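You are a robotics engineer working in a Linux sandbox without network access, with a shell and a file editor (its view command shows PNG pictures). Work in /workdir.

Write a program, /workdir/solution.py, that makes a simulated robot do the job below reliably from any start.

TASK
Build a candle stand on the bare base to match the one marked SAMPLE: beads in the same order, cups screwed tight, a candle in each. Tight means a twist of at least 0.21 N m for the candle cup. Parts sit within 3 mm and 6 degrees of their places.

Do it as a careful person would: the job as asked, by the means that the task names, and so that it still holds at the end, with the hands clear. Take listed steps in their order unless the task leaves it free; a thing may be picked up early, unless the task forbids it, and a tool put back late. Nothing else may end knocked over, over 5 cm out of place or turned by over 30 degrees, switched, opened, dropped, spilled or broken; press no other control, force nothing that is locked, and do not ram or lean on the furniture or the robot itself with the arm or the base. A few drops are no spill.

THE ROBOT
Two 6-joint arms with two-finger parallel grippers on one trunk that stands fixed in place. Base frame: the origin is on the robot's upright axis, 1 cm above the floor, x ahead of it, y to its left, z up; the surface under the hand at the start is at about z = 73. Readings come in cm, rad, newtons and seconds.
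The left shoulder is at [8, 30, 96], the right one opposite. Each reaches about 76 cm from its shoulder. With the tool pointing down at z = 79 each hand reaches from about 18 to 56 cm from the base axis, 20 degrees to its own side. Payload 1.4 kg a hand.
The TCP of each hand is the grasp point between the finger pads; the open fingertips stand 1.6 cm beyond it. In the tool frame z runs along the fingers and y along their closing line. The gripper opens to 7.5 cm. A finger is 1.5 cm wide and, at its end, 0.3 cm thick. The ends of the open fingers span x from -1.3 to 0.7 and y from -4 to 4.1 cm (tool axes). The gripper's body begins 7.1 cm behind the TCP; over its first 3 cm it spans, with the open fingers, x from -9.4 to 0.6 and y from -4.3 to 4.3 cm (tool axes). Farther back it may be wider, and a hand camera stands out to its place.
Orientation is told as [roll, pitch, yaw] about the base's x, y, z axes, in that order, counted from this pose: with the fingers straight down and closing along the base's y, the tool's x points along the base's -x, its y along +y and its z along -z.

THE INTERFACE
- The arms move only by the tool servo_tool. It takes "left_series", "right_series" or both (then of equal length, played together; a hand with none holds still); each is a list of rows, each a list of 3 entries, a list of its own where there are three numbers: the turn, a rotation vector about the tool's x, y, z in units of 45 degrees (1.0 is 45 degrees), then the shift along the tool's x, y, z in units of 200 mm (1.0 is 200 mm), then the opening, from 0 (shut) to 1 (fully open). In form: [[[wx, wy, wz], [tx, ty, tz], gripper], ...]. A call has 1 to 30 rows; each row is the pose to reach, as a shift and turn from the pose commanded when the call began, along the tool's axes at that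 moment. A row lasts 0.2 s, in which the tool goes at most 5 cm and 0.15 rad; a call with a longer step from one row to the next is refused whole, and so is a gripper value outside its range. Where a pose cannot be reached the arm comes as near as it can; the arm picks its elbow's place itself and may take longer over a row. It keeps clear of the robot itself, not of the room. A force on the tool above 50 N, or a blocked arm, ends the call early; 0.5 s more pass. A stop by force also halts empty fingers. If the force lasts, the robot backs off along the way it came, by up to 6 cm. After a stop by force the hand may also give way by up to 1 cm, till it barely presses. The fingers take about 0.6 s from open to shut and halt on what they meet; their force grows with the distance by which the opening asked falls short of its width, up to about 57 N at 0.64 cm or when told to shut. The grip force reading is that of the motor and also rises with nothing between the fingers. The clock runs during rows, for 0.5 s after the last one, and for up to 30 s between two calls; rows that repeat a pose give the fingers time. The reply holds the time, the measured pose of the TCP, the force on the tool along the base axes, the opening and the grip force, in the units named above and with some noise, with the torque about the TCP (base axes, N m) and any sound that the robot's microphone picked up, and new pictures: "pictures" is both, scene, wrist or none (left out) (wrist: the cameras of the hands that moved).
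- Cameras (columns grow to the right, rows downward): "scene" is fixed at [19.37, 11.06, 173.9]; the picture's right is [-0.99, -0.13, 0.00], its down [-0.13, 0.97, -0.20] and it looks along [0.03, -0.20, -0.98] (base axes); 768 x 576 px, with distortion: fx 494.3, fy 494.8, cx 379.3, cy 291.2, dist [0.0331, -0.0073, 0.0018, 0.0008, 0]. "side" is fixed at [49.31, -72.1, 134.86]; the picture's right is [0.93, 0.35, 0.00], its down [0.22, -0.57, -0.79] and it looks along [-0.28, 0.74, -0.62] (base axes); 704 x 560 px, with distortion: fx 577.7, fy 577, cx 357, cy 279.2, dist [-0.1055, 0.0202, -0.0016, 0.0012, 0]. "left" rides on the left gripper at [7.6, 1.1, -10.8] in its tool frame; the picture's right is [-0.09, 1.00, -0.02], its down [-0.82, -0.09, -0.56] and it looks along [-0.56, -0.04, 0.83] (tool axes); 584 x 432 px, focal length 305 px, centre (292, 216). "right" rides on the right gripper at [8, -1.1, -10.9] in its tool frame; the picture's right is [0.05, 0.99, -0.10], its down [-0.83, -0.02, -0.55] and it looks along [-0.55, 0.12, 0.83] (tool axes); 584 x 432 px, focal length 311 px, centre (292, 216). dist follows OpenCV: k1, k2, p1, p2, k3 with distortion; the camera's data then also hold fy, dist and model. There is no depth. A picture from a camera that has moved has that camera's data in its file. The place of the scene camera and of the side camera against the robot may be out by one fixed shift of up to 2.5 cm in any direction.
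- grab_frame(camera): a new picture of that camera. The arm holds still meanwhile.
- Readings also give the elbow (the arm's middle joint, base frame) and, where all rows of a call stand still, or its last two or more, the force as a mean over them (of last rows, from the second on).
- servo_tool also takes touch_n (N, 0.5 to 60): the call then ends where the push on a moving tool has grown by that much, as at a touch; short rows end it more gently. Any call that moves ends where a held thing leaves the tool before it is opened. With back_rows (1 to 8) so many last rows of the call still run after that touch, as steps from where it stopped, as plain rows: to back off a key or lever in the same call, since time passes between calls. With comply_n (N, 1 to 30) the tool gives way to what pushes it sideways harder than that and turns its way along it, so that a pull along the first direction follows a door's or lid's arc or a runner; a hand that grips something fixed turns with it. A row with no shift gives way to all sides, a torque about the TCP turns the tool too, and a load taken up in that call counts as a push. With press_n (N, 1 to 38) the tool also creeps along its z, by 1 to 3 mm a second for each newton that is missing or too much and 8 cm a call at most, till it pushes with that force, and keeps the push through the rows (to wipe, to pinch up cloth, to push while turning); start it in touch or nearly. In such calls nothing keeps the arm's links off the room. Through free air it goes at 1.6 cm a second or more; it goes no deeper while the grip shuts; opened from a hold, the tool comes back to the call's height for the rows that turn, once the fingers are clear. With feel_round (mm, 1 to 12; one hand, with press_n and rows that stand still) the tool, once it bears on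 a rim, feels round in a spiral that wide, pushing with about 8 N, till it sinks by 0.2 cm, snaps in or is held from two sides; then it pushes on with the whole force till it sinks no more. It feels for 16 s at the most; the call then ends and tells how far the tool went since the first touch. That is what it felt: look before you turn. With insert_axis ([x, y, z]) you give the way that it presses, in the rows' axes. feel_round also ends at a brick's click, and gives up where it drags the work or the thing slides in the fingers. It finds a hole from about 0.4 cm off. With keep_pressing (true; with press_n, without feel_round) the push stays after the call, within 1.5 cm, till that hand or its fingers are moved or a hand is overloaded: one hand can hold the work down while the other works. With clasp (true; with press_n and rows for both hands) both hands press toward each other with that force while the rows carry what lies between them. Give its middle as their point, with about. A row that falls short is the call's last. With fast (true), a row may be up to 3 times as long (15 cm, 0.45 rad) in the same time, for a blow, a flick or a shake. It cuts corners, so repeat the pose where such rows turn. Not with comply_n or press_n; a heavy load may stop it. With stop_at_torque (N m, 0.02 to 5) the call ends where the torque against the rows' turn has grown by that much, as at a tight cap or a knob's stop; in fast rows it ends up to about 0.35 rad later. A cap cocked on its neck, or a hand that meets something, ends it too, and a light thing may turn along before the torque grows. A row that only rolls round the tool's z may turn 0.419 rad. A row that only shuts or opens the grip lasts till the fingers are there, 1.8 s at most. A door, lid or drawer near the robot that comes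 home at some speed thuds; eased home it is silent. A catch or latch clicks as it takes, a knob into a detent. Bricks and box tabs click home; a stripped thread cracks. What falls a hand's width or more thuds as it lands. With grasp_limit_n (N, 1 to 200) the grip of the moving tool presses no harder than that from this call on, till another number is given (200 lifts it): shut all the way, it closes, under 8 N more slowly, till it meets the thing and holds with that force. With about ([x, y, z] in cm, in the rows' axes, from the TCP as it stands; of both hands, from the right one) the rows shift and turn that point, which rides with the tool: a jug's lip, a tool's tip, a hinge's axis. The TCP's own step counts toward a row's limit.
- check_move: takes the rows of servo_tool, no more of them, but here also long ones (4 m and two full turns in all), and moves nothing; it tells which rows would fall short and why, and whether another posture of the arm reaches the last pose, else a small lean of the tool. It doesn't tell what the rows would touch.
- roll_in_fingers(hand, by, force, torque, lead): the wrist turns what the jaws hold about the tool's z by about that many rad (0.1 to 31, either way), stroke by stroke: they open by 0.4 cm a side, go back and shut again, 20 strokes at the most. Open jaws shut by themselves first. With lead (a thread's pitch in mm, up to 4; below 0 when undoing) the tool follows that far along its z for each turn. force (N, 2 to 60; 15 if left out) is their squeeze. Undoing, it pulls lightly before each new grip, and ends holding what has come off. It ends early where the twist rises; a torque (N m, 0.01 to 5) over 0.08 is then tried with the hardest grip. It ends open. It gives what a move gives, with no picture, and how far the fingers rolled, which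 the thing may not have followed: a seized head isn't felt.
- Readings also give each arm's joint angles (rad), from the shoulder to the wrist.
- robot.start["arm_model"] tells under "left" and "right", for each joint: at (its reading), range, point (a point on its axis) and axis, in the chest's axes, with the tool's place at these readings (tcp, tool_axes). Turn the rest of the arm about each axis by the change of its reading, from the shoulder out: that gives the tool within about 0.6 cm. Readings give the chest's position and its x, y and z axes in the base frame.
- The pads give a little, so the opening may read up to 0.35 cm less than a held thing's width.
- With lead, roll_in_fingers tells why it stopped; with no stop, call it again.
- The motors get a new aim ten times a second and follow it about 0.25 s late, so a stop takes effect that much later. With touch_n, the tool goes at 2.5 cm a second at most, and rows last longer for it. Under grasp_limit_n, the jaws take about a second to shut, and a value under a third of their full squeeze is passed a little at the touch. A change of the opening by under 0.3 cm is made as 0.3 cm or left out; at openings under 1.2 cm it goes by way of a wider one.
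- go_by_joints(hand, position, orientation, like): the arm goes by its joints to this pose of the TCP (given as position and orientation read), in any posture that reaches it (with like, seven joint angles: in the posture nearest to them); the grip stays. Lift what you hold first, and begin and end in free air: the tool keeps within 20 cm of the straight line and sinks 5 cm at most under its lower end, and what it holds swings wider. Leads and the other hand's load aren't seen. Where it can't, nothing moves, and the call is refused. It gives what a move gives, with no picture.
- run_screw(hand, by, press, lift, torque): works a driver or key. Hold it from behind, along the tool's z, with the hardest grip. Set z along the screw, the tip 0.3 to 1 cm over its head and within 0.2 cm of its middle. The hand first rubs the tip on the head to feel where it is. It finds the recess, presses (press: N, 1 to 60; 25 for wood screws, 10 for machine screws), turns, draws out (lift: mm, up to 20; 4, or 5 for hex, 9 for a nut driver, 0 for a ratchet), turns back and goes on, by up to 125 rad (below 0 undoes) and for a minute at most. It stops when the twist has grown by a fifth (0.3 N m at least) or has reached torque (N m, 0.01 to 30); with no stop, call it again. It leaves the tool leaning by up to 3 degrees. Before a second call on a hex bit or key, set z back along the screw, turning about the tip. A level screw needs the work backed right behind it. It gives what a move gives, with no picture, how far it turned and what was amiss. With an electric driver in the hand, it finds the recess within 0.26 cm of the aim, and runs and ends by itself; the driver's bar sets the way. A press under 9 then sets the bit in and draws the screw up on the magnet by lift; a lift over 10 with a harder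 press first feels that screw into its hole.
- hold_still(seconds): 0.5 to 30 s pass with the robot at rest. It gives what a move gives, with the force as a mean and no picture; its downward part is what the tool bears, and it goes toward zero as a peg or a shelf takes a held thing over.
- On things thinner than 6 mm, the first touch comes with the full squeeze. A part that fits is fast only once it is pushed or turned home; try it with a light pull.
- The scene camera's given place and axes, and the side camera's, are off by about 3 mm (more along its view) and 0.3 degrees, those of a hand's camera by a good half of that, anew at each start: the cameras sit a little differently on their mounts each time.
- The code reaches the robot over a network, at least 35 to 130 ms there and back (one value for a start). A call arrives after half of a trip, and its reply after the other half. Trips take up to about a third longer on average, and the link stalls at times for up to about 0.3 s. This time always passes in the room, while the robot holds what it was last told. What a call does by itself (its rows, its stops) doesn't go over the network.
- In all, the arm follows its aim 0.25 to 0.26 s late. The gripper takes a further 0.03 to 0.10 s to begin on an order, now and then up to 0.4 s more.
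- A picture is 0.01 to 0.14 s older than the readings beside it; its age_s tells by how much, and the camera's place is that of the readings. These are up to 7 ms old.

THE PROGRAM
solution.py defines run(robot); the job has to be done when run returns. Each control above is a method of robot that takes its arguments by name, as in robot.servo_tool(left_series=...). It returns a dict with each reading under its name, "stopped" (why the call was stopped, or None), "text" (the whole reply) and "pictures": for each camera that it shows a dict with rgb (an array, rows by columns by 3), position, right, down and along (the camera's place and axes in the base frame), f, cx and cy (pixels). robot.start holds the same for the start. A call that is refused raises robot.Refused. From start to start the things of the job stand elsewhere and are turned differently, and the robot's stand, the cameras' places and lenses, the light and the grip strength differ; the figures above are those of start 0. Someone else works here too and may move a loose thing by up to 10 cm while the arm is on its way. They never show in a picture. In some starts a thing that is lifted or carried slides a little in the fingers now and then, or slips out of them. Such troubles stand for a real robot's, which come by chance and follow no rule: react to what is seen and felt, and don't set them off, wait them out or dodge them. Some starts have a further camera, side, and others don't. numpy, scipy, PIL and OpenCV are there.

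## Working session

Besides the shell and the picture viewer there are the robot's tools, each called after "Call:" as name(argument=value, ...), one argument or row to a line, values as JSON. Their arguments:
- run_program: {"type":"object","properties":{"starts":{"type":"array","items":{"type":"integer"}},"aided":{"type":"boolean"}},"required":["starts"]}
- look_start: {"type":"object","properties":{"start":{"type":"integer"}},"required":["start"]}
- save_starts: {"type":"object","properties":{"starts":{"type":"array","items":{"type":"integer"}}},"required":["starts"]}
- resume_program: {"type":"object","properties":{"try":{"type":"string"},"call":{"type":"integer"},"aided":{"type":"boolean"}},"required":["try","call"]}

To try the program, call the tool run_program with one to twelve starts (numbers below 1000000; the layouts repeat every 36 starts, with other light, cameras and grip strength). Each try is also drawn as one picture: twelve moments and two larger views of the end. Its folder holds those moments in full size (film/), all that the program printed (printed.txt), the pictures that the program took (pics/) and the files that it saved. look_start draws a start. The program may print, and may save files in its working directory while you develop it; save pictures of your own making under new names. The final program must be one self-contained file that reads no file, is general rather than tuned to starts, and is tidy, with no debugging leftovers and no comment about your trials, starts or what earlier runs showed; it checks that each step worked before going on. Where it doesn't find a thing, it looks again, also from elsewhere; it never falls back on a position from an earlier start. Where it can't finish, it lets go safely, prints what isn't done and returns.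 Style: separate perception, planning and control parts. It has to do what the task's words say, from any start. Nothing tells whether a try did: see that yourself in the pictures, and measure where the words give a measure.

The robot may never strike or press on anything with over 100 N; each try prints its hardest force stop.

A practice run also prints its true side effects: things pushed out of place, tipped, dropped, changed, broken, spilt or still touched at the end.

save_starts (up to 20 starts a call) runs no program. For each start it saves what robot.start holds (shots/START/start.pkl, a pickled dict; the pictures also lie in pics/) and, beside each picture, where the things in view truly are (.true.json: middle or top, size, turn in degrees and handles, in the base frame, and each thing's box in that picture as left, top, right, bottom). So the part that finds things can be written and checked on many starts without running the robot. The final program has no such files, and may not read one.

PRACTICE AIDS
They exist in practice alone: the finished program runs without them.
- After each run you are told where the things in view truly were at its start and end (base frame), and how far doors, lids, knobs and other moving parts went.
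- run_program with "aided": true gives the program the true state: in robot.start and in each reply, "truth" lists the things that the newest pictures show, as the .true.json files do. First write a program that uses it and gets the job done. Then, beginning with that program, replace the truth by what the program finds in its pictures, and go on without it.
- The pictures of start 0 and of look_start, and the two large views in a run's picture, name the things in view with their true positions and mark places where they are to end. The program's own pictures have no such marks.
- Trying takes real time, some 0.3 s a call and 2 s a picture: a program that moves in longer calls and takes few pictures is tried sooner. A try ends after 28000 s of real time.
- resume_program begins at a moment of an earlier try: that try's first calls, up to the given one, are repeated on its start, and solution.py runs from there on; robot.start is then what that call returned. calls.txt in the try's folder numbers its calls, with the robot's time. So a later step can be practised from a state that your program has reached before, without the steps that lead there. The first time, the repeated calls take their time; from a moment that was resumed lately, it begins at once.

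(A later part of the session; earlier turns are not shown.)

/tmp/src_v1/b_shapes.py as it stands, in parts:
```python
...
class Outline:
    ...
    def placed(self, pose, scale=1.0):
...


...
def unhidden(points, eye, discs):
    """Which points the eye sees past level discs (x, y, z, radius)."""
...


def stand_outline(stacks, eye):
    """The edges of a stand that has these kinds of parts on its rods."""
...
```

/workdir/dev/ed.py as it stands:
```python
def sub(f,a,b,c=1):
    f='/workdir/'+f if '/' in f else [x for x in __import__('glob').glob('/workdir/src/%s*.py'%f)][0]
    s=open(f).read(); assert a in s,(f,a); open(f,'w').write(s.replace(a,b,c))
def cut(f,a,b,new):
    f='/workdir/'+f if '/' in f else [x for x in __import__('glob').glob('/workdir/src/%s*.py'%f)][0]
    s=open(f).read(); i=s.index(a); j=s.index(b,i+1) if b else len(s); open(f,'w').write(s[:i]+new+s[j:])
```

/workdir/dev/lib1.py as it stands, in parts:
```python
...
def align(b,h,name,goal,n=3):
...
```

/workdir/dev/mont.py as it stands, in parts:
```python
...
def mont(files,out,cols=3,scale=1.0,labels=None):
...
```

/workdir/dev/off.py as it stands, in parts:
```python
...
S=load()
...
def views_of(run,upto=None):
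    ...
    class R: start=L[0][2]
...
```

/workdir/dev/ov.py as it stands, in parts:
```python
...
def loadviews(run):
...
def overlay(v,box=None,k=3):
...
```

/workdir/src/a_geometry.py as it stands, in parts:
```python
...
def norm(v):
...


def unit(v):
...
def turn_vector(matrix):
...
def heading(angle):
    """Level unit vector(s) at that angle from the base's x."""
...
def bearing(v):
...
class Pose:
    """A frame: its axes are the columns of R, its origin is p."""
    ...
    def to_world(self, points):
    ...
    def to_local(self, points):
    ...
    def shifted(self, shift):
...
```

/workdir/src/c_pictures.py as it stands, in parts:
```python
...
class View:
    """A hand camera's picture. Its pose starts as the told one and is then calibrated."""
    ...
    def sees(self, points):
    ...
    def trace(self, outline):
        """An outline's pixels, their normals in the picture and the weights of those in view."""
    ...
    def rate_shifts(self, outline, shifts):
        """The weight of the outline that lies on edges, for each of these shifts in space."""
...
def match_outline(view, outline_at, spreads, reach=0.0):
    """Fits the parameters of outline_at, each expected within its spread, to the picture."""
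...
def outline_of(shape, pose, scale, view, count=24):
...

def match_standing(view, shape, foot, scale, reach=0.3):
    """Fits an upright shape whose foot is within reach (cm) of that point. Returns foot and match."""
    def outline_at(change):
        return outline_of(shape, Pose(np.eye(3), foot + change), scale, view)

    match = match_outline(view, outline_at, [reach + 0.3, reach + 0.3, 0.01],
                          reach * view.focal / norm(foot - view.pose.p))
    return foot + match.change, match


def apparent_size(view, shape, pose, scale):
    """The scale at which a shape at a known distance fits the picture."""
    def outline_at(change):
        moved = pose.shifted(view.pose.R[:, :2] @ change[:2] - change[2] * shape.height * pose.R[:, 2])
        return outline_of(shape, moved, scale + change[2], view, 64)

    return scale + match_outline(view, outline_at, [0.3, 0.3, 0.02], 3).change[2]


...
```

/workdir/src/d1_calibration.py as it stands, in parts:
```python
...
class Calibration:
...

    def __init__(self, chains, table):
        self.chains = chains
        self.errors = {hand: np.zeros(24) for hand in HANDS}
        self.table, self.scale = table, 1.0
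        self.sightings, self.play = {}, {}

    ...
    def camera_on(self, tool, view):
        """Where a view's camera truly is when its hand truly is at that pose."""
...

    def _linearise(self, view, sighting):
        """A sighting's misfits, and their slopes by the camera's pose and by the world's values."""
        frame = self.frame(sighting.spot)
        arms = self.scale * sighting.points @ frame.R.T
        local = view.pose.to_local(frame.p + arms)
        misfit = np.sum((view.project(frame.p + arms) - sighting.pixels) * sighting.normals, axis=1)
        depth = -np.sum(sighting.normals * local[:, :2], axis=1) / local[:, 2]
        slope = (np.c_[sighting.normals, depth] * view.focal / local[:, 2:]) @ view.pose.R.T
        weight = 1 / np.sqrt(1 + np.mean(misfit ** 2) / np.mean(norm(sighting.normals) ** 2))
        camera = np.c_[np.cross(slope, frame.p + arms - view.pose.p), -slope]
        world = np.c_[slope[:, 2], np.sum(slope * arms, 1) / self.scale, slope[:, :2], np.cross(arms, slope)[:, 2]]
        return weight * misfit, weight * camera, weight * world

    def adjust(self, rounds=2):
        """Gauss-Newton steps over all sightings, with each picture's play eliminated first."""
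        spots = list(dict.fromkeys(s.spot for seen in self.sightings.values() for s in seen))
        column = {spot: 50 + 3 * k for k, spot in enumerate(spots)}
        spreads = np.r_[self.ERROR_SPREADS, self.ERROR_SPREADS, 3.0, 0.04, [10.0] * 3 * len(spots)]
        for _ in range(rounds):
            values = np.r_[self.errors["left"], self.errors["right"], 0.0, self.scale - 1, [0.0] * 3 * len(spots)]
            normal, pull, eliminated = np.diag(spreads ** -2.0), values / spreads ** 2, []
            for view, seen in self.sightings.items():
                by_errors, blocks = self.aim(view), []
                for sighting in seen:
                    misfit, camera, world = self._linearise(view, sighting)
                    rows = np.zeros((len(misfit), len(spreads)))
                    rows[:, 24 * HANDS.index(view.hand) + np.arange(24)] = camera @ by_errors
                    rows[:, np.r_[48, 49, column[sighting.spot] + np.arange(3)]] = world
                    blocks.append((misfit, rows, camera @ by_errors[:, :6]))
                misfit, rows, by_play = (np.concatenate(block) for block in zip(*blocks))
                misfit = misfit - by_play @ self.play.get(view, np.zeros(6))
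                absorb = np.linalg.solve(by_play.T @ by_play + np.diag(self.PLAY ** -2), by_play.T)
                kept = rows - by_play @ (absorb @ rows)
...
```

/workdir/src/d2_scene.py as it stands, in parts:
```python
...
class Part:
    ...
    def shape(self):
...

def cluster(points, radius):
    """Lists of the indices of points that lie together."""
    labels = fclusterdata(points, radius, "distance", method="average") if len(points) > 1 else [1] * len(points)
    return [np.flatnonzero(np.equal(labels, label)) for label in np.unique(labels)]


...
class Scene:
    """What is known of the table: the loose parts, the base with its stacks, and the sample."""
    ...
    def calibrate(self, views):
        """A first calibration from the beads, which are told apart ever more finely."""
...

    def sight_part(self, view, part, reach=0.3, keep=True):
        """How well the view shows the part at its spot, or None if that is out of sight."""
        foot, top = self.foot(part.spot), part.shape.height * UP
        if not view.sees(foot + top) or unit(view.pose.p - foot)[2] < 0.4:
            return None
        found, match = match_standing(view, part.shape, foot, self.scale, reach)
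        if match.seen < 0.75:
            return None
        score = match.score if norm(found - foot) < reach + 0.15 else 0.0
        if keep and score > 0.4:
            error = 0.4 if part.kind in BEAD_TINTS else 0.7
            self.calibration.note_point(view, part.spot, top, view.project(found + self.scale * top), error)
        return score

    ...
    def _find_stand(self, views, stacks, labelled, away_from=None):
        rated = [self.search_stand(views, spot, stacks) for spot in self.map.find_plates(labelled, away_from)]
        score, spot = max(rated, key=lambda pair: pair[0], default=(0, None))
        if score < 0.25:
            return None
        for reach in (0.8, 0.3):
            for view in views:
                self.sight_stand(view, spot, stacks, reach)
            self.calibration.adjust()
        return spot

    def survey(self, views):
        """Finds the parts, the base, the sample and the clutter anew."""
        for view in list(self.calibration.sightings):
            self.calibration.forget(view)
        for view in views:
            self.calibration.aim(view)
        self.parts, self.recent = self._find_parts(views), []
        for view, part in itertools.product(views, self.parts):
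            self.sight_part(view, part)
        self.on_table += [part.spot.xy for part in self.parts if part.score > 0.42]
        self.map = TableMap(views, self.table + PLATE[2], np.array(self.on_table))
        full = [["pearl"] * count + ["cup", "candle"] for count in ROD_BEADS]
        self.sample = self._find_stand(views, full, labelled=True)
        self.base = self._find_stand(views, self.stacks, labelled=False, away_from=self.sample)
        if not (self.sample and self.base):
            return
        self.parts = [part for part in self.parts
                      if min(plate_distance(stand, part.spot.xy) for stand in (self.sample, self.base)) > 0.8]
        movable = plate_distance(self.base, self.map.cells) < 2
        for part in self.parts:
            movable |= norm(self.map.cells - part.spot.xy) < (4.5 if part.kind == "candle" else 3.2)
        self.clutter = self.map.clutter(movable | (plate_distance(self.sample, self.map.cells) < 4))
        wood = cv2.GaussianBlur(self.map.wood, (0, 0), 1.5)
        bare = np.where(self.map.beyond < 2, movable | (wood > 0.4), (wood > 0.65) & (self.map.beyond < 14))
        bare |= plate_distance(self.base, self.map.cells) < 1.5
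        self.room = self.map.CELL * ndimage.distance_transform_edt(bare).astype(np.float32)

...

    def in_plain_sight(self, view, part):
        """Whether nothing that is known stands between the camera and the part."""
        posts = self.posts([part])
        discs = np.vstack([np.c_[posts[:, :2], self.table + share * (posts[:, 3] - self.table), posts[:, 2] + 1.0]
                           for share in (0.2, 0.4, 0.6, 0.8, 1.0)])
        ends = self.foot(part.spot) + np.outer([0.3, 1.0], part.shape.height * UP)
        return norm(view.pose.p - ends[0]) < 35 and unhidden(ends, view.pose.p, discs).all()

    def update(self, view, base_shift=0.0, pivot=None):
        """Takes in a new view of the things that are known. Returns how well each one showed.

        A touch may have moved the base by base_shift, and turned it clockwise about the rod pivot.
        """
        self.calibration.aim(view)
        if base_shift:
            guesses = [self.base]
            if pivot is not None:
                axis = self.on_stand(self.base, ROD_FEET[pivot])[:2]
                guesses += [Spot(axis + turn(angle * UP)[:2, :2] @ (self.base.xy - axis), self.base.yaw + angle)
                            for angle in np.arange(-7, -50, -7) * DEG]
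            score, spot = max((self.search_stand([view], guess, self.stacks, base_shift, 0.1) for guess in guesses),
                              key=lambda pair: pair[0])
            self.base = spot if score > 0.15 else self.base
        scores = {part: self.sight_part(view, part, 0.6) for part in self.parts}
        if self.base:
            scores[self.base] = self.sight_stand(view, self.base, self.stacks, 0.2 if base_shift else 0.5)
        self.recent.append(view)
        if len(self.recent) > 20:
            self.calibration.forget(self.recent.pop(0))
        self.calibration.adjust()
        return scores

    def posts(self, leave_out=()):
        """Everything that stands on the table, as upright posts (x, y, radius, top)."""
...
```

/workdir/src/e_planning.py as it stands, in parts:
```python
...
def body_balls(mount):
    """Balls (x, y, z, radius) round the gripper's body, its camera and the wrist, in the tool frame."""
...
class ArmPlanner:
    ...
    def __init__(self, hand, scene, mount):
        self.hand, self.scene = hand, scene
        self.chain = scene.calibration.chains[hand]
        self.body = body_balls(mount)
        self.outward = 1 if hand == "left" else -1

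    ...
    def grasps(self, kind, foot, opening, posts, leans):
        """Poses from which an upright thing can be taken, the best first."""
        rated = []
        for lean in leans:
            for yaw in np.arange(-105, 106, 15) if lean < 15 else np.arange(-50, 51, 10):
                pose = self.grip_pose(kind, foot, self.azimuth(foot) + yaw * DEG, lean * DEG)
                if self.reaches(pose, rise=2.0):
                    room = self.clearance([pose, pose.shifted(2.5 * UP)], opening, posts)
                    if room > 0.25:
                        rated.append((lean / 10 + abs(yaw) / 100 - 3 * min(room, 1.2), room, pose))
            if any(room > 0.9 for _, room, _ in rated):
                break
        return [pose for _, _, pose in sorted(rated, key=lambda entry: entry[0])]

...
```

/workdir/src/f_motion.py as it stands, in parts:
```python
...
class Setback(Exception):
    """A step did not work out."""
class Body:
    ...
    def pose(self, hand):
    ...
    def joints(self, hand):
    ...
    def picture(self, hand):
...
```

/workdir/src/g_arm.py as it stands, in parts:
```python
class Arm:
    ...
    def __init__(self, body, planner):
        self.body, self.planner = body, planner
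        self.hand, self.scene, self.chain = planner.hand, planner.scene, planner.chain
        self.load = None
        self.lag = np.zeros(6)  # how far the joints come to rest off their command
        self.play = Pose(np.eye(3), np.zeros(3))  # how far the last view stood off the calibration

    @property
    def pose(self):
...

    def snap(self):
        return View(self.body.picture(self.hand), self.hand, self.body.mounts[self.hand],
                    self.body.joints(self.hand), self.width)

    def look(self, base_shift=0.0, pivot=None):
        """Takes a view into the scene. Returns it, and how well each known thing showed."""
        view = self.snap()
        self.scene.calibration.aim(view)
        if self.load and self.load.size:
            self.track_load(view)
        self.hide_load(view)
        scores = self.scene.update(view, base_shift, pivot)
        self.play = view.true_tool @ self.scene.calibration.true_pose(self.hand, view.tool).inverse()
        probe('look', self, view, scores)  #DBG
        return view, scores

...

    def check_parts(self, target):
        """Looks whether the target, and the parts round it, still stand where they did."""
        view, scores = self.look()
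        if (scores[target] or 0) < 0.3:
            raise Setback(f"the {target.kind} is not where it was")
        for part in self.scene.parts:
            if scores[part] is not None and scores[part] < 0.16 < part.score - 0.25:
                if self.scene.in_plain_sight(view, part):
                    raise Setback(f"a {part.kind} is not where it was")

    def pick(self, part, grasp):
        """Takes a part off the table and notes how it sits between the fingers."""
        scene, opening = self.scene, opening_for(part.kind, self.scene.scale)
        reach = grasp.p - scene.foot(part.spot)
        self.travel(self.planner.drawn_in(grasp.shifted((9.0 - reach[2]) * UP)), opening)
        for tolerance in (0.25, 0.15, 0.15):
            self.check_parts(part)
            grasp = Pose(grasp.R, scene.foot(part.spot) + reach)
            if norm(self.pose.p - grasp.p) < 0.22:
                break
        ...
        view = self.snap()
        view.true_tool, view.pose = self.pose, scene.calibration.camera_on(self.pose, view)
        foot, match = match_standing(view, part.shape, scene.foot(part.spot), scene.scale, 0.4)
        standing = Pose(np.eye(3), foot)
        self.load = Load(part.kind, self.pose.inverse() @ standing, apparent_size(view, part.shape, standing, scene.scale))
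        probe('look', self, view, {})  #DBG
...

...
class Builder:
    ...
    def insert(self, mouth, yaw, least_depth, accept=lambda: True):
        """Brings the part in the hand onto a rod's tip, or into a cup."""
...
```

Call:
run_program(
  starts=[41,48,73,74,75,78],
  aided=true,
)

```text
start 41: the program ran to its end; ended at 1161 s after 702 calls; force stops 0; side effects: none; picture: runs/017_start41/film.png
truly, at the start (base frame, cm): bare stand base middle [61.9, 1.3, 78.6], turned -75.0 degrees; crystal bead middle [59.6, 20.6, 74.4], turned -150.0 degrees; pearl bead middle [35.0, -8.3, 74.4], turned -19.0 degrees; wax candle middle [39.9, -14.5, 76.5], turned 5.0 degrees; metal bead middle [35.2, 25.2, 74.4], turned 180.0 degrees; pearl bead middle [55.9, 36.8, 74.4], turned -34.0 degrees; crystal bead middle [50.1, -19.2, 74.4], turned 153.0 degrees; metal bead middle [39.6, -29.8, 74.4], turned -78.0 degrees; wax candle middle [67.7, -12.2, 76.5], turned -97.0 degrees; crystal bead middle [47.5, -13.7, 74.4], turned -11.0 degrees; pearl bead middle [33.0, 18.8, 74.4], turned 152.0 degrees; wax candle middle [42.9, -0.3, 76.5], turned 33.0 degrees; candle cup middle [34.1, 6.6, 74.6], turned -102.0 degrees; candle cup middle [47.1, 20.4, 74.6], turned -102.0 degrees; candle cup middle [43.9, 14.7, 74.6], turned -1.0 degrees; earring box middle [43.3, 50.4, 74.2], turned -46.0 degrees
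truly, at the end (base frame, cm): bare stand base middle [44.4, 32.5, 78.6], turned -49.0 degrees; crystal bead middle [49.7, 26.3, 76.0], turned -64.0 degrees; pearl bead middle [38.9, 38.6, 78.1], turned 63.0 degrees; wax candle middle [39.9, -14.5, 76.5], turned 5.0 degrees; metal bead middle [44.4, 32.5, 76.0], turned 168.0 degrees; pearl bead middle [44.3, 32.5, 78.1], turned -4.0 degrees; crystal bead middle [44.3, 32.5, 80.1], turned -35.0 degrees; metal bead middle [44.4, 32.5, 82.1], turned 109.0 degrees; wax candle middle [67.7, -12.2, 76.5], turned -97.0 degrees; crystal bead middle [39.0, 38.6, 76.0], turned 177.0 degrees; wax candle middle [42.9, -0.3, 76.5], turned 33.0 degrees; candle cup middle [49.7, 26.3, 80.3], turned 174.0 degrees; candle cup middle [47.1, 20.4, 74.6], turned -102.0 degrees; candle cup middle [39.0, 38.6, 80.3], turned -32.0 degrees; earring box middle [43.3, 50.4, 74.2], turned -46.0 degrees; pink mailer right inner wall middle [43.9, 62.7, 73.5], turned to 0.0 degrees (shut 90.0, open 0.0)
truly, parts that move: pink mailer right inner wall turns from 90 (shut) to 0 (open) degrees: 0 at the start, 0 to 0 on the way, 0 at the end
Looking again: the cup is not where it was.
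Looking again: the cup is not where it was.
Looking again: the cup is not where it was.
Looking again: the cup is not where it was.
Looking again: the cup is not where it was.
Not done: cup (rod 2), tighten (rod 2), candle (rod 1), candle (rod 3), candle (rod 2).

start 48: the program ran to its end; ended at 643 s after 393 calls; force stops 0; side effects: none; picture: runs/017_start48/film.png
truly, at the start (base frame, cm): bare stand base middle [60.9, 4.2, 79.1], turned -28.0 degrees; crystal bead middle [66.6, -10.3, 74.7], turned -38.0 degrees; pearl bead middle [47.0, -17.5, 74.7], turned 92.0 degrees; wax candle middle [42.6, -16.3, 76.9], turned -91.0 degrees; metal bead middle [33.9, 6.5, 74.7], turned -118.0 degrees; pearl bead middle [44.4, 18.8, 74.7], turned 144.0 degrees; crystal bead middle [65.9, 23.3, 74.7], turned 111.0 degrees; metal bead middle [53.6, 41.8, 74.7], turned -73.0 degrees; wax candle middle [42.5, 1.7, 76.9], turned 177.0 degrees; crystal bead middle [34.8, -5.6, 74.7], turned -140.0 degrees; pearl bead middle [57.2, 22.2, 74.7], turned -20.0 degrees; wax candle middle [66.0, -17.7, 76.9], turned -74.0 degrees; candle cup middle [43.3, 11.6, 74.9], turned -134.0 degrees; candle cup middle [41.4, -10.0, 74.9], turned 28.0 degrees; candle cup middle [40.4, -26.0, 74.9], turned -166.0 degrees
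truly, at the end (base frame, cm): bare stand base middle [33.2, -12.9, 79.1], turned -100.0 degrees; crystal bead middle [66.6, -10.3, 74.7], turned -38.0 degrees; pearl bead middle [31.8, -21.2, 78.5], turned -171.0 degrees; wax candle middle [42.6, -16.3, 76.9], turned -91.0 degrees; metal bead middle [33.9, 6.5, 74.7], turned -118.0 degrees; pearl bead middle [44.4, 18.8, 74.7], turned 144.0 degrees; crystal bead middle [65.9, 23.3, 74.7], turned 111.0 degrees; metal bead middle [53.6, 41.8, 74.7], turned -73.0 degrees; wax candle middle [42.5, 1.7, 76.9], turned 177.0 degrees; crystal bead middle [31.7, -21.1, 76.4], turned -177.0 degrees; pearl bead middle [57.2, 22.2, 74.7], turned -20.0 degrees; wax candle middle [66.0, -17.7, 76.9], turned -74.0 degrees; candle cup middle [43.3, 11.6, 74.9], turned -134.0 degrees; candle cup middle [41.4, -10.0, 74.9], turned 28.0 degrees; candle cup middle [40.4, -26.0, 74.9], turned -166.0 degrees; earring box middle [54.6, 52.7, 74.4], turned -96.0 degrees
Looking again: a pearl is not where it was.
Looking again: the crystal is not where it was.
Looking again: the crystal is not where it was.
Looking again: the crystal is not where it was.
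Looking again: the crystal is not where it was.
Looking again: the crystal is not where it was.
Not done: crystal (rod 3), pearl (rod 3), metal (rod 2), pearl (rod 2), crystal (rod 2), metal (rod 2), cup (rod 1), tighten (rod 1), cup (rod 3), tighten (rod 3), cup (rod 2), tighten (rod 2), candle (rod 1), candle (rod 3), candle (rod 2).

start 73: the program ran to its end; ended at 1228 s after 774 calls; force stops 0; side effects: none; picture: runs/017_start73/film.png
truly, at the start (base frame, cm): bare stand base middle [57.0, 13.7, 79.1], turned 110.0 degrees; crystal bead middle [40.1, 18.2, 74.9], turned -64.0 degrees; pearl bead middle [64.1, 18.3, 74.9], turned -168.0 degrees; wax candle middle [41.0, 1.3, 77.1], turned -136.0 degrees; metal bead middle [43.5, 32.7, 74.9], turned 10.0 degrees; pearl bead middle [30.5, 43.0, 74.9], turned -45.0 degrees; crystal bead middle [50.9, -11.7, 74.9], turned -1.0 degrees; metal bead middle [43.8, 41.6, 74.9], turned -94.0 degrees; wax candle middle [64.2, -8.0, 77.1], turned -15.0 degrees; crystal bead middle [48.2, 10.1, 74.9], turned 89.0 degrees; pearl bead middle [38.1, 28.9, 74.9], turned 60.0 degrees; wax candle middle [37.4, 5.6, 77.1], turned -87.0 degrees; candle cup middle [40.7, 48.7, 75.2], turned -70.0 degrees; candle cup middle [38.5, -17.9, 75.2], turned -70.0 degrees; candle cup middle [69.1, 10.5, 75.2], turned 163.0 degrees
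truly, at the end (base frame, cm): bare stand base middle [44.4, 21.9, 79.1], turned 51.0 degrees; crystal bead middle [39.3, 15.6, 76.6], turned -39.0 degrees; pearl bead middle [44.4, 22.0, 78.6], turned -168.0 degrees; wax candle middle [41.0, 1.3, 77.1], turned -136.0 degrees; metal bead middle [44.4, 22.0, 76.6], turned -111.0 degrees; pearl bead middle [39.3, 15.5, 78.6], turned -53.0 degrees; crystal bead middle [44.4, 22.0, 80.7], turned -17.0 degrees; metal bead middle [44.4, 22.0, 82.7], turned -123.0 degrees; wax candle middle [64.2, -8.0, 77.1], turned -15.0 degrees; crystal bead middle [49.6, 28.3, 76.6], turned -132.0 degrees; pearl bead middle [49.6, 28.3, 78.6], turned 43.0 degrees; wax candle middle [37.4, 5.6, 77.1], turned -87.0 degrees; candle cup middle [39.2, 15.6, 80.9], turned 125.0 degrees; candle cup middle [49.6, 28.3, 80.9], turned 147.0 degrees; candle cup middle [69.1, 10.5, 75.2], turned 163.0 degrees; earring box middle [37.5, 66.1, 74.8], turned -61.0 degrees
Looking again: the crystal is not where it was.
Looking again: the crystal is not where it was.
Looking again: the cup is not where it was.
Looking again: the cup is not where it was.
Looking again: the cup is not where it was.
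Looking again: the cup is not where it was.
Looking again: the cup is not where it was.
Not done: cup (rod 2), tighten (rod 2), candle (rod 1), candle (rod 3), candle (rod 2).

start 74: the program ran to its end; ended at 1375 s after 821 calls; force stops 0; side effects: none; picture: runs/017_start74/film.png
truly, at the start (base frame, cm): bare stand base middle [43.9, 9.7, 79.8], turned -69.0 degrees; crystal bead middle [52.6, 17.7, 75.4], turned 123.0 degrees; pearl bead middle [29.1, 28.1, 75.4], turned 140.0 degrees; wax candle middle [48.4, -15.0, 77.7], turned -36.0 degrees; metal bead middle [31.2, 18.0, 75.4], turned -25.0 degrees; pearl bead middle [30.6, 4.6, 75.4], turned -128.0 degrees; crystal bead middle [59.5, 33.4, 75.4], turned 18.0 degrees; metal bead middle [33.9, 33.4, 75.4], turned -46.0 degrees; wax candle middle [31.8, -12.6, 77.7], turned 9.0 degrees; crystal bead middle [22.9, 44.0, 75.4], turned -135.0 degrees; pearl bead middle [50.7, -8.8, 75.4], turned 62.0 degrees; wax candle middle [60.8, -2.0, 77.7], turned -152.0 degrees; candle cup middle [36.2, 24.8, 75.7], turned 103.0 degrees; candle cup middle [31.2, -1.2, 75.7], turned -106.0 degrees; candle cup middle [36.1, 2.8, 75.7], turned 117.0 degrees; earring box middle [28.0, 63.6, 76.7], turned -85.0 degrees
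truly, at the end (base frame, cm): bare stand base middle [47.1, 18.9, 79.8], turned -118.0 degrees; crystal bead middle [43.1, 11.4, 77.2], turned 90.0 degrees; pearl bead middle [43.2, 11.4, 79.3], turned 96.0 degrees; wax candle middle [51.1, 26.4, 84.9], turned 28.0 degrees; metal bead middle [47.0, 18.8, 77.2], turned -31.0 degrees; pearl bead middle [51.2, 26.3, 79.3], turned -104.0 degrees; crystal bead middle [47.2, 18.8, 81.4], turned 82.0 degrees; metal bead middle [47.2, 18.9, 83.5], turned -90.0 degrees; wax candle middle [43.0, 11.4, 84.9], turned 101.0 degrees; crystal bead middle [51.2, 26.4, 77.2], turned 118.0 degrees; pearl bead middle [47.1, 18.9, 79.3], turned 23.0 degrees; wax candle middle [47.2, 18.9, 89.1], turned -122.0 degrees; candle cup middle [43.1, 11.4, 81.7], turned -98.0 degrees; candle cup middle [51.1, 26.3, 81.7], turned -153.0 degrees; candle cup middle [47.1, 18.9, 85.9], turned 2.0 degrees; earring box middle [28.0, 63.6, 76.7], turned -85.0 degrees
Done: the stand matches the sample.

start 75: the program ran to its end; ended at 632 s after 379 calls; force stops 0; side effects: none; picture: runs/017_start75/film.png
truly, at the start (base frame, cm): bare stand base middle [58.5, 5.1, 80.1], turned 88.0 degrees; crystal bead middle [31.1, 9.5, 75.8], turned -134.0 degrees; pearl bead middle [33.2, 27.4, 75.8], turned -111.0 degrees; wax candle middle [37.9, -2.3, 78.0], turned 17.0 degrees; metal bead middle [45.0, 19.7, 75.8], turned -150.0 degrees; pearl bead middle [58.4, -14.3, 75.8], turned -3.0 degrees; crystal bead middle [46.3, 29.8, 75.8], turned 70.0 degrees; metal bead middle [42.3, 0.8, 75.8], turned -1.0 degrees; wax candle middle [64.0, -20.4, 78.0], turned 9.0 degrees; crystal bead middle [47.8, 13.1, 75.8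], turned -15.0 degrees; pearl bead middle [43.9, -10.6, 75.8], turned -138.0 degrees; wax candle middle [58.9, -18.6, 78.0], turned 93.0 degrees; candle cup middle [55.6, 37.5, 76.1], turned 168.0 degrees; candle cup middle [54.0, 30.2, 76.1], turned 121.0 degrees; candle cup middle [42.6, 12.0, 76.1], turned -179.0 degrees; earring box middle [40.6, 55.3, 75.6], turned -46.0 degrees
truly, at the end (base frame, cm): bare stand base middle [45.4, -19.2, 80.1], turned 147.0 degrees; crystal bead middle [52.2, -23.7, 77.5], turned -156.0 degrees; pearl bead middle [33.2, 27.4, 75.8], turned -111.0 degrees; wax candle middle [37.9, -2.3, 78.0], turned 17.0 degrees; metal bead middle [45.0, 19.7, 75.8], turned -150.0 degrees; pearl bead middle [58.4, -14.3, 75.8], turned -3.0 degrees; crystal bead middle [46.3, 29.8, 75.8], turned 70.0 degrees; metal bead middle [42.3, 0.8, 75.8], turned -1.0 degrees; wax candle middle [64.0, -20.4, 78.0], turned 9.0 degrees; crystal bead middle [38.6, -14.8, 77.5], turned -1.0 degrees; pearl bead middle [52.2, -23.7, 79.6], turned 172.0 degrees; wax candle middle [58.9, -18.6, 78.0], turned 93.0 degrees; candle cup middle [55.6, 37.5, 76.1], turned 168.0 degrees; candle cup middle [54.0, 30.2, 76.1], turned 121.0 degrees; candle cup middle [42.6, 12.0, 76.1], turned -179.0 degrees; earring box middle [40.6, 55.3, 75.6], turned -46.0 degrees
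Looking again: the pearl is not where it was.
Looking again: the pearl is not where it was.
Looking again: the pearl is not where it was.
Looking again: the pearl is not where it was.
Looking again: the pearl is not where it was.
Not done: pearl (rod 3), metal (rod 2), pearl (rod 2), crystal (rod 2), metal (rod 2), cup (rod 1), tighten (rod 1), cup (rod 3), tighten (rod 3), cup (rod 2), tighten (rod 2), candle (rod 1), candle (rod 3), candle (rod 2).

start 78: the program ran to its end; ended at 677 s after 411 calls; force stops 0; side effects: none; picture: runs/017_start78/film.png
truly, at the start (base frame, cm): bare stand base middle [52.8, 47.7, 79.3], turned -82.0 degrees; crystal bead middle [32.9, 37.1, 74.7], turned -98.0 degrees; pearl bead middle [48.4, 22.6, 74.7], turned -165.0 degrees; wax candle middle [29.4, 15.0, 77.0], turned -142.0 degrees; metal bead middle [53.1, 14.3, 74.7], turned -8.0 degrees; pearl bead middle [30.5, 50.2, 74.7], turned 19.0 degrees; crystal bead middle [55.0, 3.3, 74.7], turned -35.0 degrees; metal bead middle [65.4, 6.9, 74.7], turned 1.0 degrees; wax candle middle [37.0, 1.3, 77.0], turned -42.0 degrees; crystal bead middle [49.0, 11.5, 74.7], turned -17.0 degrees; pearl bead middle [67.8, -1.9, 74.7], turned 93.0 degrees; wax candle middle [53.2, 31.2, 77.0], turned 172.0 degrees; candle cup middle [29.7, 21.1, 75.0], turned -141.0 degrees; candle cup middle [38.1, 14.4, 75.0], turned 107.0 degrees; candle cup middle [39.2, 20.7, 75.0], turned -86.0 degrees
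truly, at the end (base frame, cm): bare stand base middle [42.2, 41.1, 79.3], turned -82.0 degrees; crystal bead middle [43.5, 32.5, 76.5], turned -65.0 degrees; pearl bead middle [40.9, 49.9, 78.7], turned -125.0 degrees; wax candle middle [29.4, 15.0, 77.0], turned -142.0 degrees; metal bead middle [42.2, 41.2, 76.5], turned 59.0 degrees; pearl bead middle [43.5, 32.5, 78.7], turned -33.0 degrees; crystal bead middle [55.0, 3.3, 74.7], turned -35.0 degrees; metal bead middle [65.4, 6.9, 74.7], turned 1.0 degrees; wax candle middle [37.0, 1.3, 77.0], turned -42.0 degrees; crystal bead middle [40.9, 49.9, 76.5], turned -9.0 degrees; pearl bead middle [67.8, -1.9, 74.7], turned 93.0 degrees; wax candle middle [53.2, 31.2, 77.0], turned 172.0 degrees; candle cup middle [29.7, 21.1, 75.0], turned -141.0 degrees; candle cup middle [38.1, 14.4, 75.0], turned 107.0 degrees; candle cup middle [39.2, 20.7, 75.0], turned -86.0 degrees; earring box middle [30.3, 66.4, 74.5], turned -21.0 degrees
Looking again: the pearl is not where it was.
Looking again: the pearl is not where it was.
Looking again: the pearl is not where it was.
Looking again: the pearl is not where it was.
Looking again: the pearl is not where it was.
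Not done: pearl (rod 2), crystal (rod 2), metal (rod 2), cup (rod 1), tighten (rod 1), cup (rod 3), tighten (rod 3), cup (rod 2), tighten (rod 2), candle (rod 1), candle (rod 3), candle (rod 2).
```

```bash
cd /workdir; for s in 41 48 73 75 78; do echo == $s; grep -v "^plate\|^stand\|settle" runs/017_start$s/out.txt | grep -B2 SETBACK | cut -c1-150 | head -12; done; tail -qn1 runs/017*/out.txt
```

```text
== 41
   look #477 base 0.49 n 2 play [-0.02  0.05 -0.02] tb 73.54 sc 0.967
   look #479 base 0.36 n 2 play [-0.02 -0.05 -0.01] tb 73.54 sc 0.967 cup[47 21] 0.23
SETBACK the cup is not where it was
--
   look #533 base 0.55 n 3 play [-0.    0.05 -0.  ] tb 73.63 sc 0.964
   look #536 base 0.42 n 2 play [-0.03 -0.05 -0.  ] tb 73.58 sc 0.964 cup[47 21] 0.29
SETBACK the cup is not where it was
--
   look #588 base 0.54 n 3 play [ 0.01  0.06 -0.01] tb 73.61 sc 0.963
   look #590 base 0.40 n 2 play [-0.02 -0.07 -0.  ] tb 73.62 sc 0.963 cup[47 21] 0.29
SETBACK the cup is not where it was
--
== 48
ADD 0 crystal right [ 47.59 -11.69] t 143
   look #88 base 0.80 n 8 play [-0.11  0.01 -0.01] tb 73.14 sc 1.011 pea[ 46 -19] 0.08
SETBACK a pearl is not where it was
--
FETCH crystal right [ 65.97 -12.02] [ 50.   -19.    73.24] lean 35
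   look #181 base None n 2 play [ 0.    0.   -0.01] tb 73.24 sc 1.012 can[ 65 -20] 0.07 cry[ 66 -12] 0.26
SETBACK the crystal is not where it was
--
FETCH crystal right [ 65.34 -12.16] [ 50.   -19.    73.68] lean 35
   look #233 base None n 2 play [-0.    0.   -0.01] tb 73.68 sc 1.000 can[ 65 -20] 0.00 cry[ 65 -12] 0.24
SETBACK the crystal is not where it was
--
== 73
ADD 2 crystal left [47.47 10.03] t 179
   look #125 base 0.68 n 6 play [0.12 0.08 0.02] tb 73.94 sc 0.971 cry[47 10] 0.09
SETBACK the crystal is not where it was
--
FETCH crystal right [ 49.89 -11.81] [34.4  -3.4  74.14] lean 0
   look #275 base None n 1 play [ 0.01 -0.   -0.  ] tb 74.14 sc 0.968 cry[ 50 -12] 0.00
SETBACK the crystal is not where it was
--
   look #549 base None n 1 play [ 0.01  0.09 -0.04] tb 74.26 sc 0.963
   look #552 base None n 0 play [ 0.01 -0.    0.04] tb 74.24 sc 0.963
SETBACK the cup is not where it was
--
== 75
ADD 2 pearl right [ 57.81 -15.55] t 263
   look #167 base 0.39 n 3 play [-0.03 -0.12  0.02] tb 74.78 sc 0.978 can[ 58 -20] 0.11 pea[ 58 -15] 0.16
SETBACK the pearl is not where it was
--
ADD 2 pearl right [ 57.54 -15.49] t 334
   look #219 base 0.15 n 3 play [-0.  0. -0.] tb 74.44 sc 0.971 can[ 58 -20] 0.08 pea[ 58 -15] 0.00
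SETBACK the pearl is not where it was
--
ADD 2 pearl right [ 57.57 -15.51] t 421
   look #271 base 0.16 n 3 play [-0.  0. -0.] tb 74.26 sc 0.971 can[ 58 -20] 0.09 pea[ 58 -16] 0.00
SETBACK the pearl is not where it was
--
== 78
   look #189 base None n 1 play [ 0.09  0.18 -0.01] tb 73.73 sc 1.046
   look #191 base None n 0 play [0.   0.01 0.02] tb 73.72 sc 1.046
SETBACK the pearl is not where it was
--
   look #243 base None n 1 play [0.05 0.07 0.02] tb 73.59 sc 1.041
   look #245 base None n 0 play [0. 0. 0.] tb 73.60 sc 1.041
SETBACK the pearl is not where it was
--
   look #297 base None n 1 play [0.03 0.05 0.  ] tb 73.57 sc 1.041
   look #299 base None n 0 play [0. 0. 0.] tb 73.57 sc 1.041
SETBACK the pearl is not where it was
--
END calls 702 t 1161 real 1533
END calls 393 t 643 real 501
END calls 774 t 1228 real 1385
END calls 821 t 1375 real 2022
END calls 379 t 632 real 501
END calls 411 t 676 real 548
```

```bash
cd /workdir && python3 dev/ov.py full 017_start41:479 017_start48:181 017_start73:552 017_start75:167,219 017_start78:191
```

```text
(no output)
```

View /workdir/view/a.png

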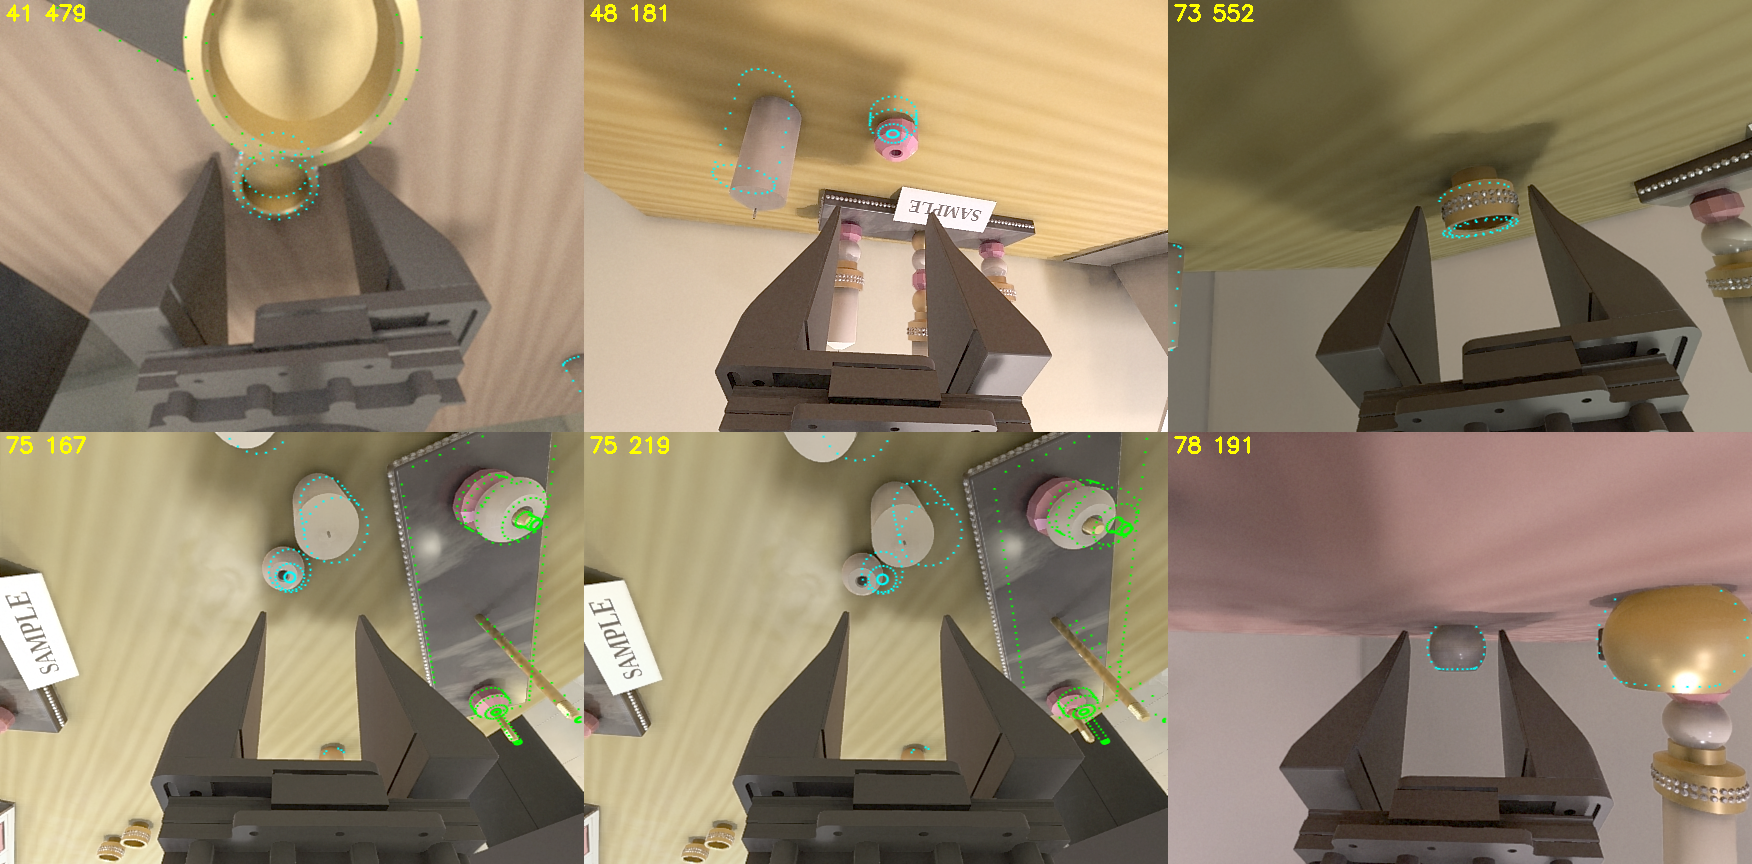

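```bash
cd /workdir && cat > /tmp/e.py <<'EOF'
import sys; sys.path.insert(0,'dev')
from ed import *
cut('c_','def match_standing(','def apparent_size','''def match_standing(view, shape, foot, scale, reach=0.3):
    """Fits an upright shape whose foot is within reach (cm) of that point. Returns foot and match.

    The foot keeps its height, or, where the view is too flat for that, its distance.
    """
    sight = unit(view.pose.p - foot)
    aside = heading(bearing(sight) + np.pi / 2)
    plane = np.array([aside, np.cross(aside, UP if sight[2] > 0.55 else sight)])

    def outline_at(change):
        return outline_of(shape, Pose(np.eye(3), foot + change @ plane), scale, view)

    match = match_outline(view, outline_at, [reach + 0.3] * 2, reach * view.focal / norm(foot - view.pose.p))
    return foot + match.change @ plane, match


''')
sub('d2','''        if not view.sees(foot + top) or unit(view.pose.p - foot)[2] < 0.4:
            return None
''','''        if not self.in_view(view, part):
            return None
''')
sub('d2','''    def sight_part(self''','''    def in_view(self, view, part):
        sight = view.pose.p - self.foot(part.spot)
        return view.sees(self.foot(part.spot) + part.shape.height * UP) and norm(sight) < max(30, 2.5 * sight[2])

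    def sight_part(self''')
cut('d2','''    def in_plain_sight(''','''        if base_shift:
''','''    def align(self, view, reach=2.5):
        """Shifts a view sideways so that the known things in it fit best together."""
        outlines = [outline_of(part.shape, Pose(np.eye(3), self.foot(part.spot)), self.scale, view, 16)
                    for part in self.parts if self.in_view(view, part)]
        for spot, stacks in ((self.base, self.stacks), (self.sample, self.FULL)):
            if spot:
                frame = self.calibration.frame(spot)
                outlines.append(stand_outline(stacks, frame.to_local(view.pose.p) / self.scale).placed(frame, self.scale))
        steps = np.arange(-reach, reach + 0.01, 0.1)
        shifts = np.array(list(itertools.product(steps, steps))) @ view.pose.R[:, :2].T
        votes = -0.02 * norm(shifts)
        for outline in outlines:
            if (shown := view.trace(outline)[2].sum()) > 0.6:
                rates = np.maximum(view.rate_shifts(outline, shifts) / max(shown, 1.5) - 0.15, 0)
                votes += ndimage.maximum_filter(rates.reshape(len(steps), -1), 5).ravel() + 0.3 * rates
        log('   align', shifts[np.argmax(votes)], '%.2f' % votes.max())  #DBG
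        view.pose = view.pose.shifted(-shifts[np.argmax(votes)])

    def update(self, view, new_posture, base_shift=0.0, pivot=None):
        """Takes in a new view of the things that are known. Returns how well each one showed.

        A touch may have moved the base by base_shift, and turned it clockwise about the rod pivot.
        """
        if new_posture:
            self.align(view)
''')
sub('d2','''        self.calibration.adjust()
        return scores''','''        self.calibration.adjust(3 if new_posture else 2, trusted=view)
        return scores''')
sub('d2','''        full = [["pearl"] * count + ["cup", "candle"] for count in ROD_BEADS]
        self.sample = self._find_stand(views, full,''','''        self.sample = self._find_stand(views, self.FULL,''')
sub('d2','''    def __init__(self, chains, table):
''','''    FULL = [["pearl"] * count + ["cup", "candle"] for count in ROD_BEADS]  # any full stand, by its shape

    def __init__(self, chains, table):
''')
sub('d2','''def cluster(''','''def in_plain_sight(eye, foot, height, posts):
    """Whether none of the posts (x, y, radius, top) stands between the eye and an upright thing."""
    discs = np.vstack([np.c_[posts[:, :2], foot[2] + share * (posts[:, 3] - foot[2]), posts[:, 2] + 1.0]
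                       for share in (0.2, 0.4, 0.6, 0.8, 1.0)])
    return unhidden(foot + np.outer([0.3, 1.0], height * UP), eye, discs[discs[:, 2] < eye[2] + 2]).all()


def cluster(''')
sub('d1','''    def _linearise(self, view, sighting):''','''    def _linearise(self, view, sighting, trusted):''')
sub('d1','''        weight = 1 / np.sqrt(1 +''','''        weight = 1 if trusted else 1 / np.sqrt(1 +''')
sub('d1','''    def adjust(self, rounds=2):
        """Gauss-Newton steps over all sightings, with each picture's play eliminated first."""''','''    def adjust(self, rounds=2, trusted=None):
        """Gauss-Newton steps over all sightings, with each picture's play eliminated first.

        Sightings that fit badly count less, but for those of a trusted view in the first round.
        """''')
sub('d1','for _ in range(rounds):','for count in range(rounds):')
sub('d1','self._linearise(view, sighting)','self._linearise(view, sighting, view is trusted and not count)')
sub('g_','''        view = self.snap()
        self.scene.calibration.aim(view)
        if self.load and''','''        view = self.snap()
        distance, angle = view.tool.gap(self.last_look)
        if self.load and''')
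sub('g_','''self.scene.update(view, base_shift, pivot)
''','''self.scene.update(view, distance > 4 or angle > 15 * DEG, base_shift, pivot)
        self.last_look = view.tool
''')
sub('g_','''stood off the calibration
''','''stood off the calibration
        self.last_look = body.pose(self.hand)
''')
cut('g_','''    def snap(self):''','''    def look(''','''    def snap(self):
        view = View(self.body.picture(self.hand), self.hand, self.body.mounts[self.hand],
                    self.body.joints(self.hand), self.width)
        view.true_tool, view.pose = self.pose, self.scene.calibration.camera_on(self.pose, view)
        return view

''')
sub('g_','''        view.true_tool, view.pose = self.pose, scene.calibration.camera_on(self.pose, view)
''','')
cut('g_','''    def check_parts(''','''    def pick(''','''    def check_parts(self, target, least):
        """Looks whether the target shows at least that well, and the parts round it are still there."""
        scene, (view, scores) = self.scene, self.look()
        if (scores[target] or 0) < least:
            raise Setback(f"the {target.kind} is not where it was")
        for part in scene.parts:
            foot = scene.foot(part.spot)
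            if scores[part] is not None and scores[part] < 0.16 and part.score > 0.4 and norm(view.pose.p - foot) < 32:
                if in_plain_sight(view.pose.p, foot, part.shape.height, scene.posts([part])):
                    raise Setback(f"a {part.kind} is not where it was")

''')
sub('g_','''        for tolerance in (0.25, 0.15, 0.15):
            self.check_parts(part)
''','''        for least, tolerance in ((0.27, 0.25), (0.0, 0.15), (0.0, 0.15)):
            self.check_parts(part, least)
''')
sub('g_','''        standing = Pose(np.eye(3), foot)
''','''        standing = Pose(np.eye(3), foot if match.score > 0.33 else scene.foot(part.spot))
''')
sub('e_','''                        rated.append((lean / 10 + abs(yaw) / 100 - 3 * min(room, 1.2), room, pose))''','''                        hidden = sum(not in_plain_sight(pose.to_world(self.eye) + rise * UP, foot, GRIP_POINTS[kind][0], posts)
                                     for rise in (0, 7))
                        rated.append((abs(lean) / 10 + abs(yaw) / 100 + hidden - 3 * min(room, 1.2), room, pose))''')
sub('e_','''        self.body = body_balls(mount)
''','''        self.body, self.eye = body_balls(mount), mount.p
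''')
EOF
python3 /tmp/e.py; cat > dev/t22.py <<'EOF'
from ov import *
ims=[]
for r,n in [(a.split(':')[0],int(a.split(':')[1])) for a in sys.argv[1:]]:
    D,L=loadviews('runs/'+r); b,V,L=views_of('runs/'+r); v=[v for v in V if v.n==n][0]; W=[w for w in V if w.n<n and w.n not in D][-22:]
    sc=Scene(b.chains,74.); sc.stacks=D[n].d['stacks']; sc.calibrate(W); sc.survey(W); c=sc.calibration
    print(); print(r,c.errors[v.hand][:12]/DEG,'play rms',np.std([c.play[w] for w in W if w in c.play],0)/DEG)
    c.aim(v); p0=v.pose; t=time.time(); s=sc.update(v,True); print('%.2fs'%(time.time()-t),[round(x,2) for x in map(float,filter(None,s.values()))])
    print(c.errors[v.hand][:12]/DEG,'play',c.play[v]/DEG,'rms',np.std([c.play[w] for w in W if w in c.play],0)/DEG, v.pose.p-p0.p,turn_vector(v.pose.R@p0.R.T)/DEG,'q',v.joints/DEG)
    v.d=dict(base=sc.base,table=sc.table,scale=sc.scale,stacks=sc.stacks,parts=sc.parts,load=None); ims.append(overlay(v,(0,0,584,432),1))
mont(ims,'view/a.png',min(3,len(ims)),1)
EOF
python3 dev/t22.py 017_start48:181 017_start75:219 017_start78:243
```

```text
plate True [0.46] | stand 0.43 | plate False [0.65] | stand 0.49 | 
017_start48 [-0.63  0.28  0.51  3.02  2.31 -1.37  0.    0.03  0.14  0.31  0.15  0.  ] play rms [0.09 0.01 0.01 0.02 0.04 0.04]
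   align [0.37 0.55 0.9 ] 0.72 | 0.18s [0.33, 0.46]
[-0.57 -0.15  0.75  3.07  2.3  -1.37  0.    0.14  0.03  0.17 -0.26  0.  ] play [-0.1   0.12  0.09  0.08  0.02 -0.01] rms [0.09 0.04 0.04 0.03 0.05 0.04] [-0.27 -0.11 -0.71] [-0.34  0.81 -0.05] q [19.31 74.83 24.29 43.6  99.29 19.48]
plate True [0.57] | stand 0.39 | plate False [0.64] | stand 0.53 | 
017_start75 [-0.71  0.51  0.37  2.51  1.35 -2.47  0.    0.02  0.09  0.51  0.12 -0.  ] play rms [0.09 0.01 0.01 0.02 0.04 0.04]
   align [1.04 0.78 0.05] 2.19 | 0.18s [0.76, 0.72, 0.43]
[-0.74  1.33 -0.25  3.55  1.33 -2.64  0.    0.04 -0.13  0.08  0.02 -0.  ] play [-0.24 -0.    0.07  0.21  0.    0.1 ] rms [0.12 0.02 0.03 0.05 0.07 0.04] [-0.09 -0.54 -0.41] [-0.37  0.49 -0.15] q [ 20.91  71.1   24.92  80.39  88.18 -97.92]
plate True [0.46] | stand 0.34 | plate False [0.38 0.51 0.37 0.37 0.35] | stand 0.07 | stand 0.46 | stand 0.03 | stand 0.04 | stand 0.05 | 
017_start78 [-0.02 -0.24  0.37  0.54 -0.91 -1.66  0.    0.03  0.15  0.46  0.08  0.  ] play rms [0.09 0.02 0.01 0.01 0.03 0.04]
   align [-0.13 -0.15  0.2 ] 1.16 | 0.12s [0.59]
[-0.06 -0.38  0.38  0.61 -0.94 -1.71  0.    0.05  0.14  0.4   0.33  0.  ] play [-0.09  0.01  0.   -0.    0.02 -0.01] rms [0.09 0.02 0.01 0.01 0.03 0.04] [ 0.04  0.14 -0.07] [0.09 0.   0.11] q [25.5  72.99 37.87 14.38 80.9  -5.39]
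```

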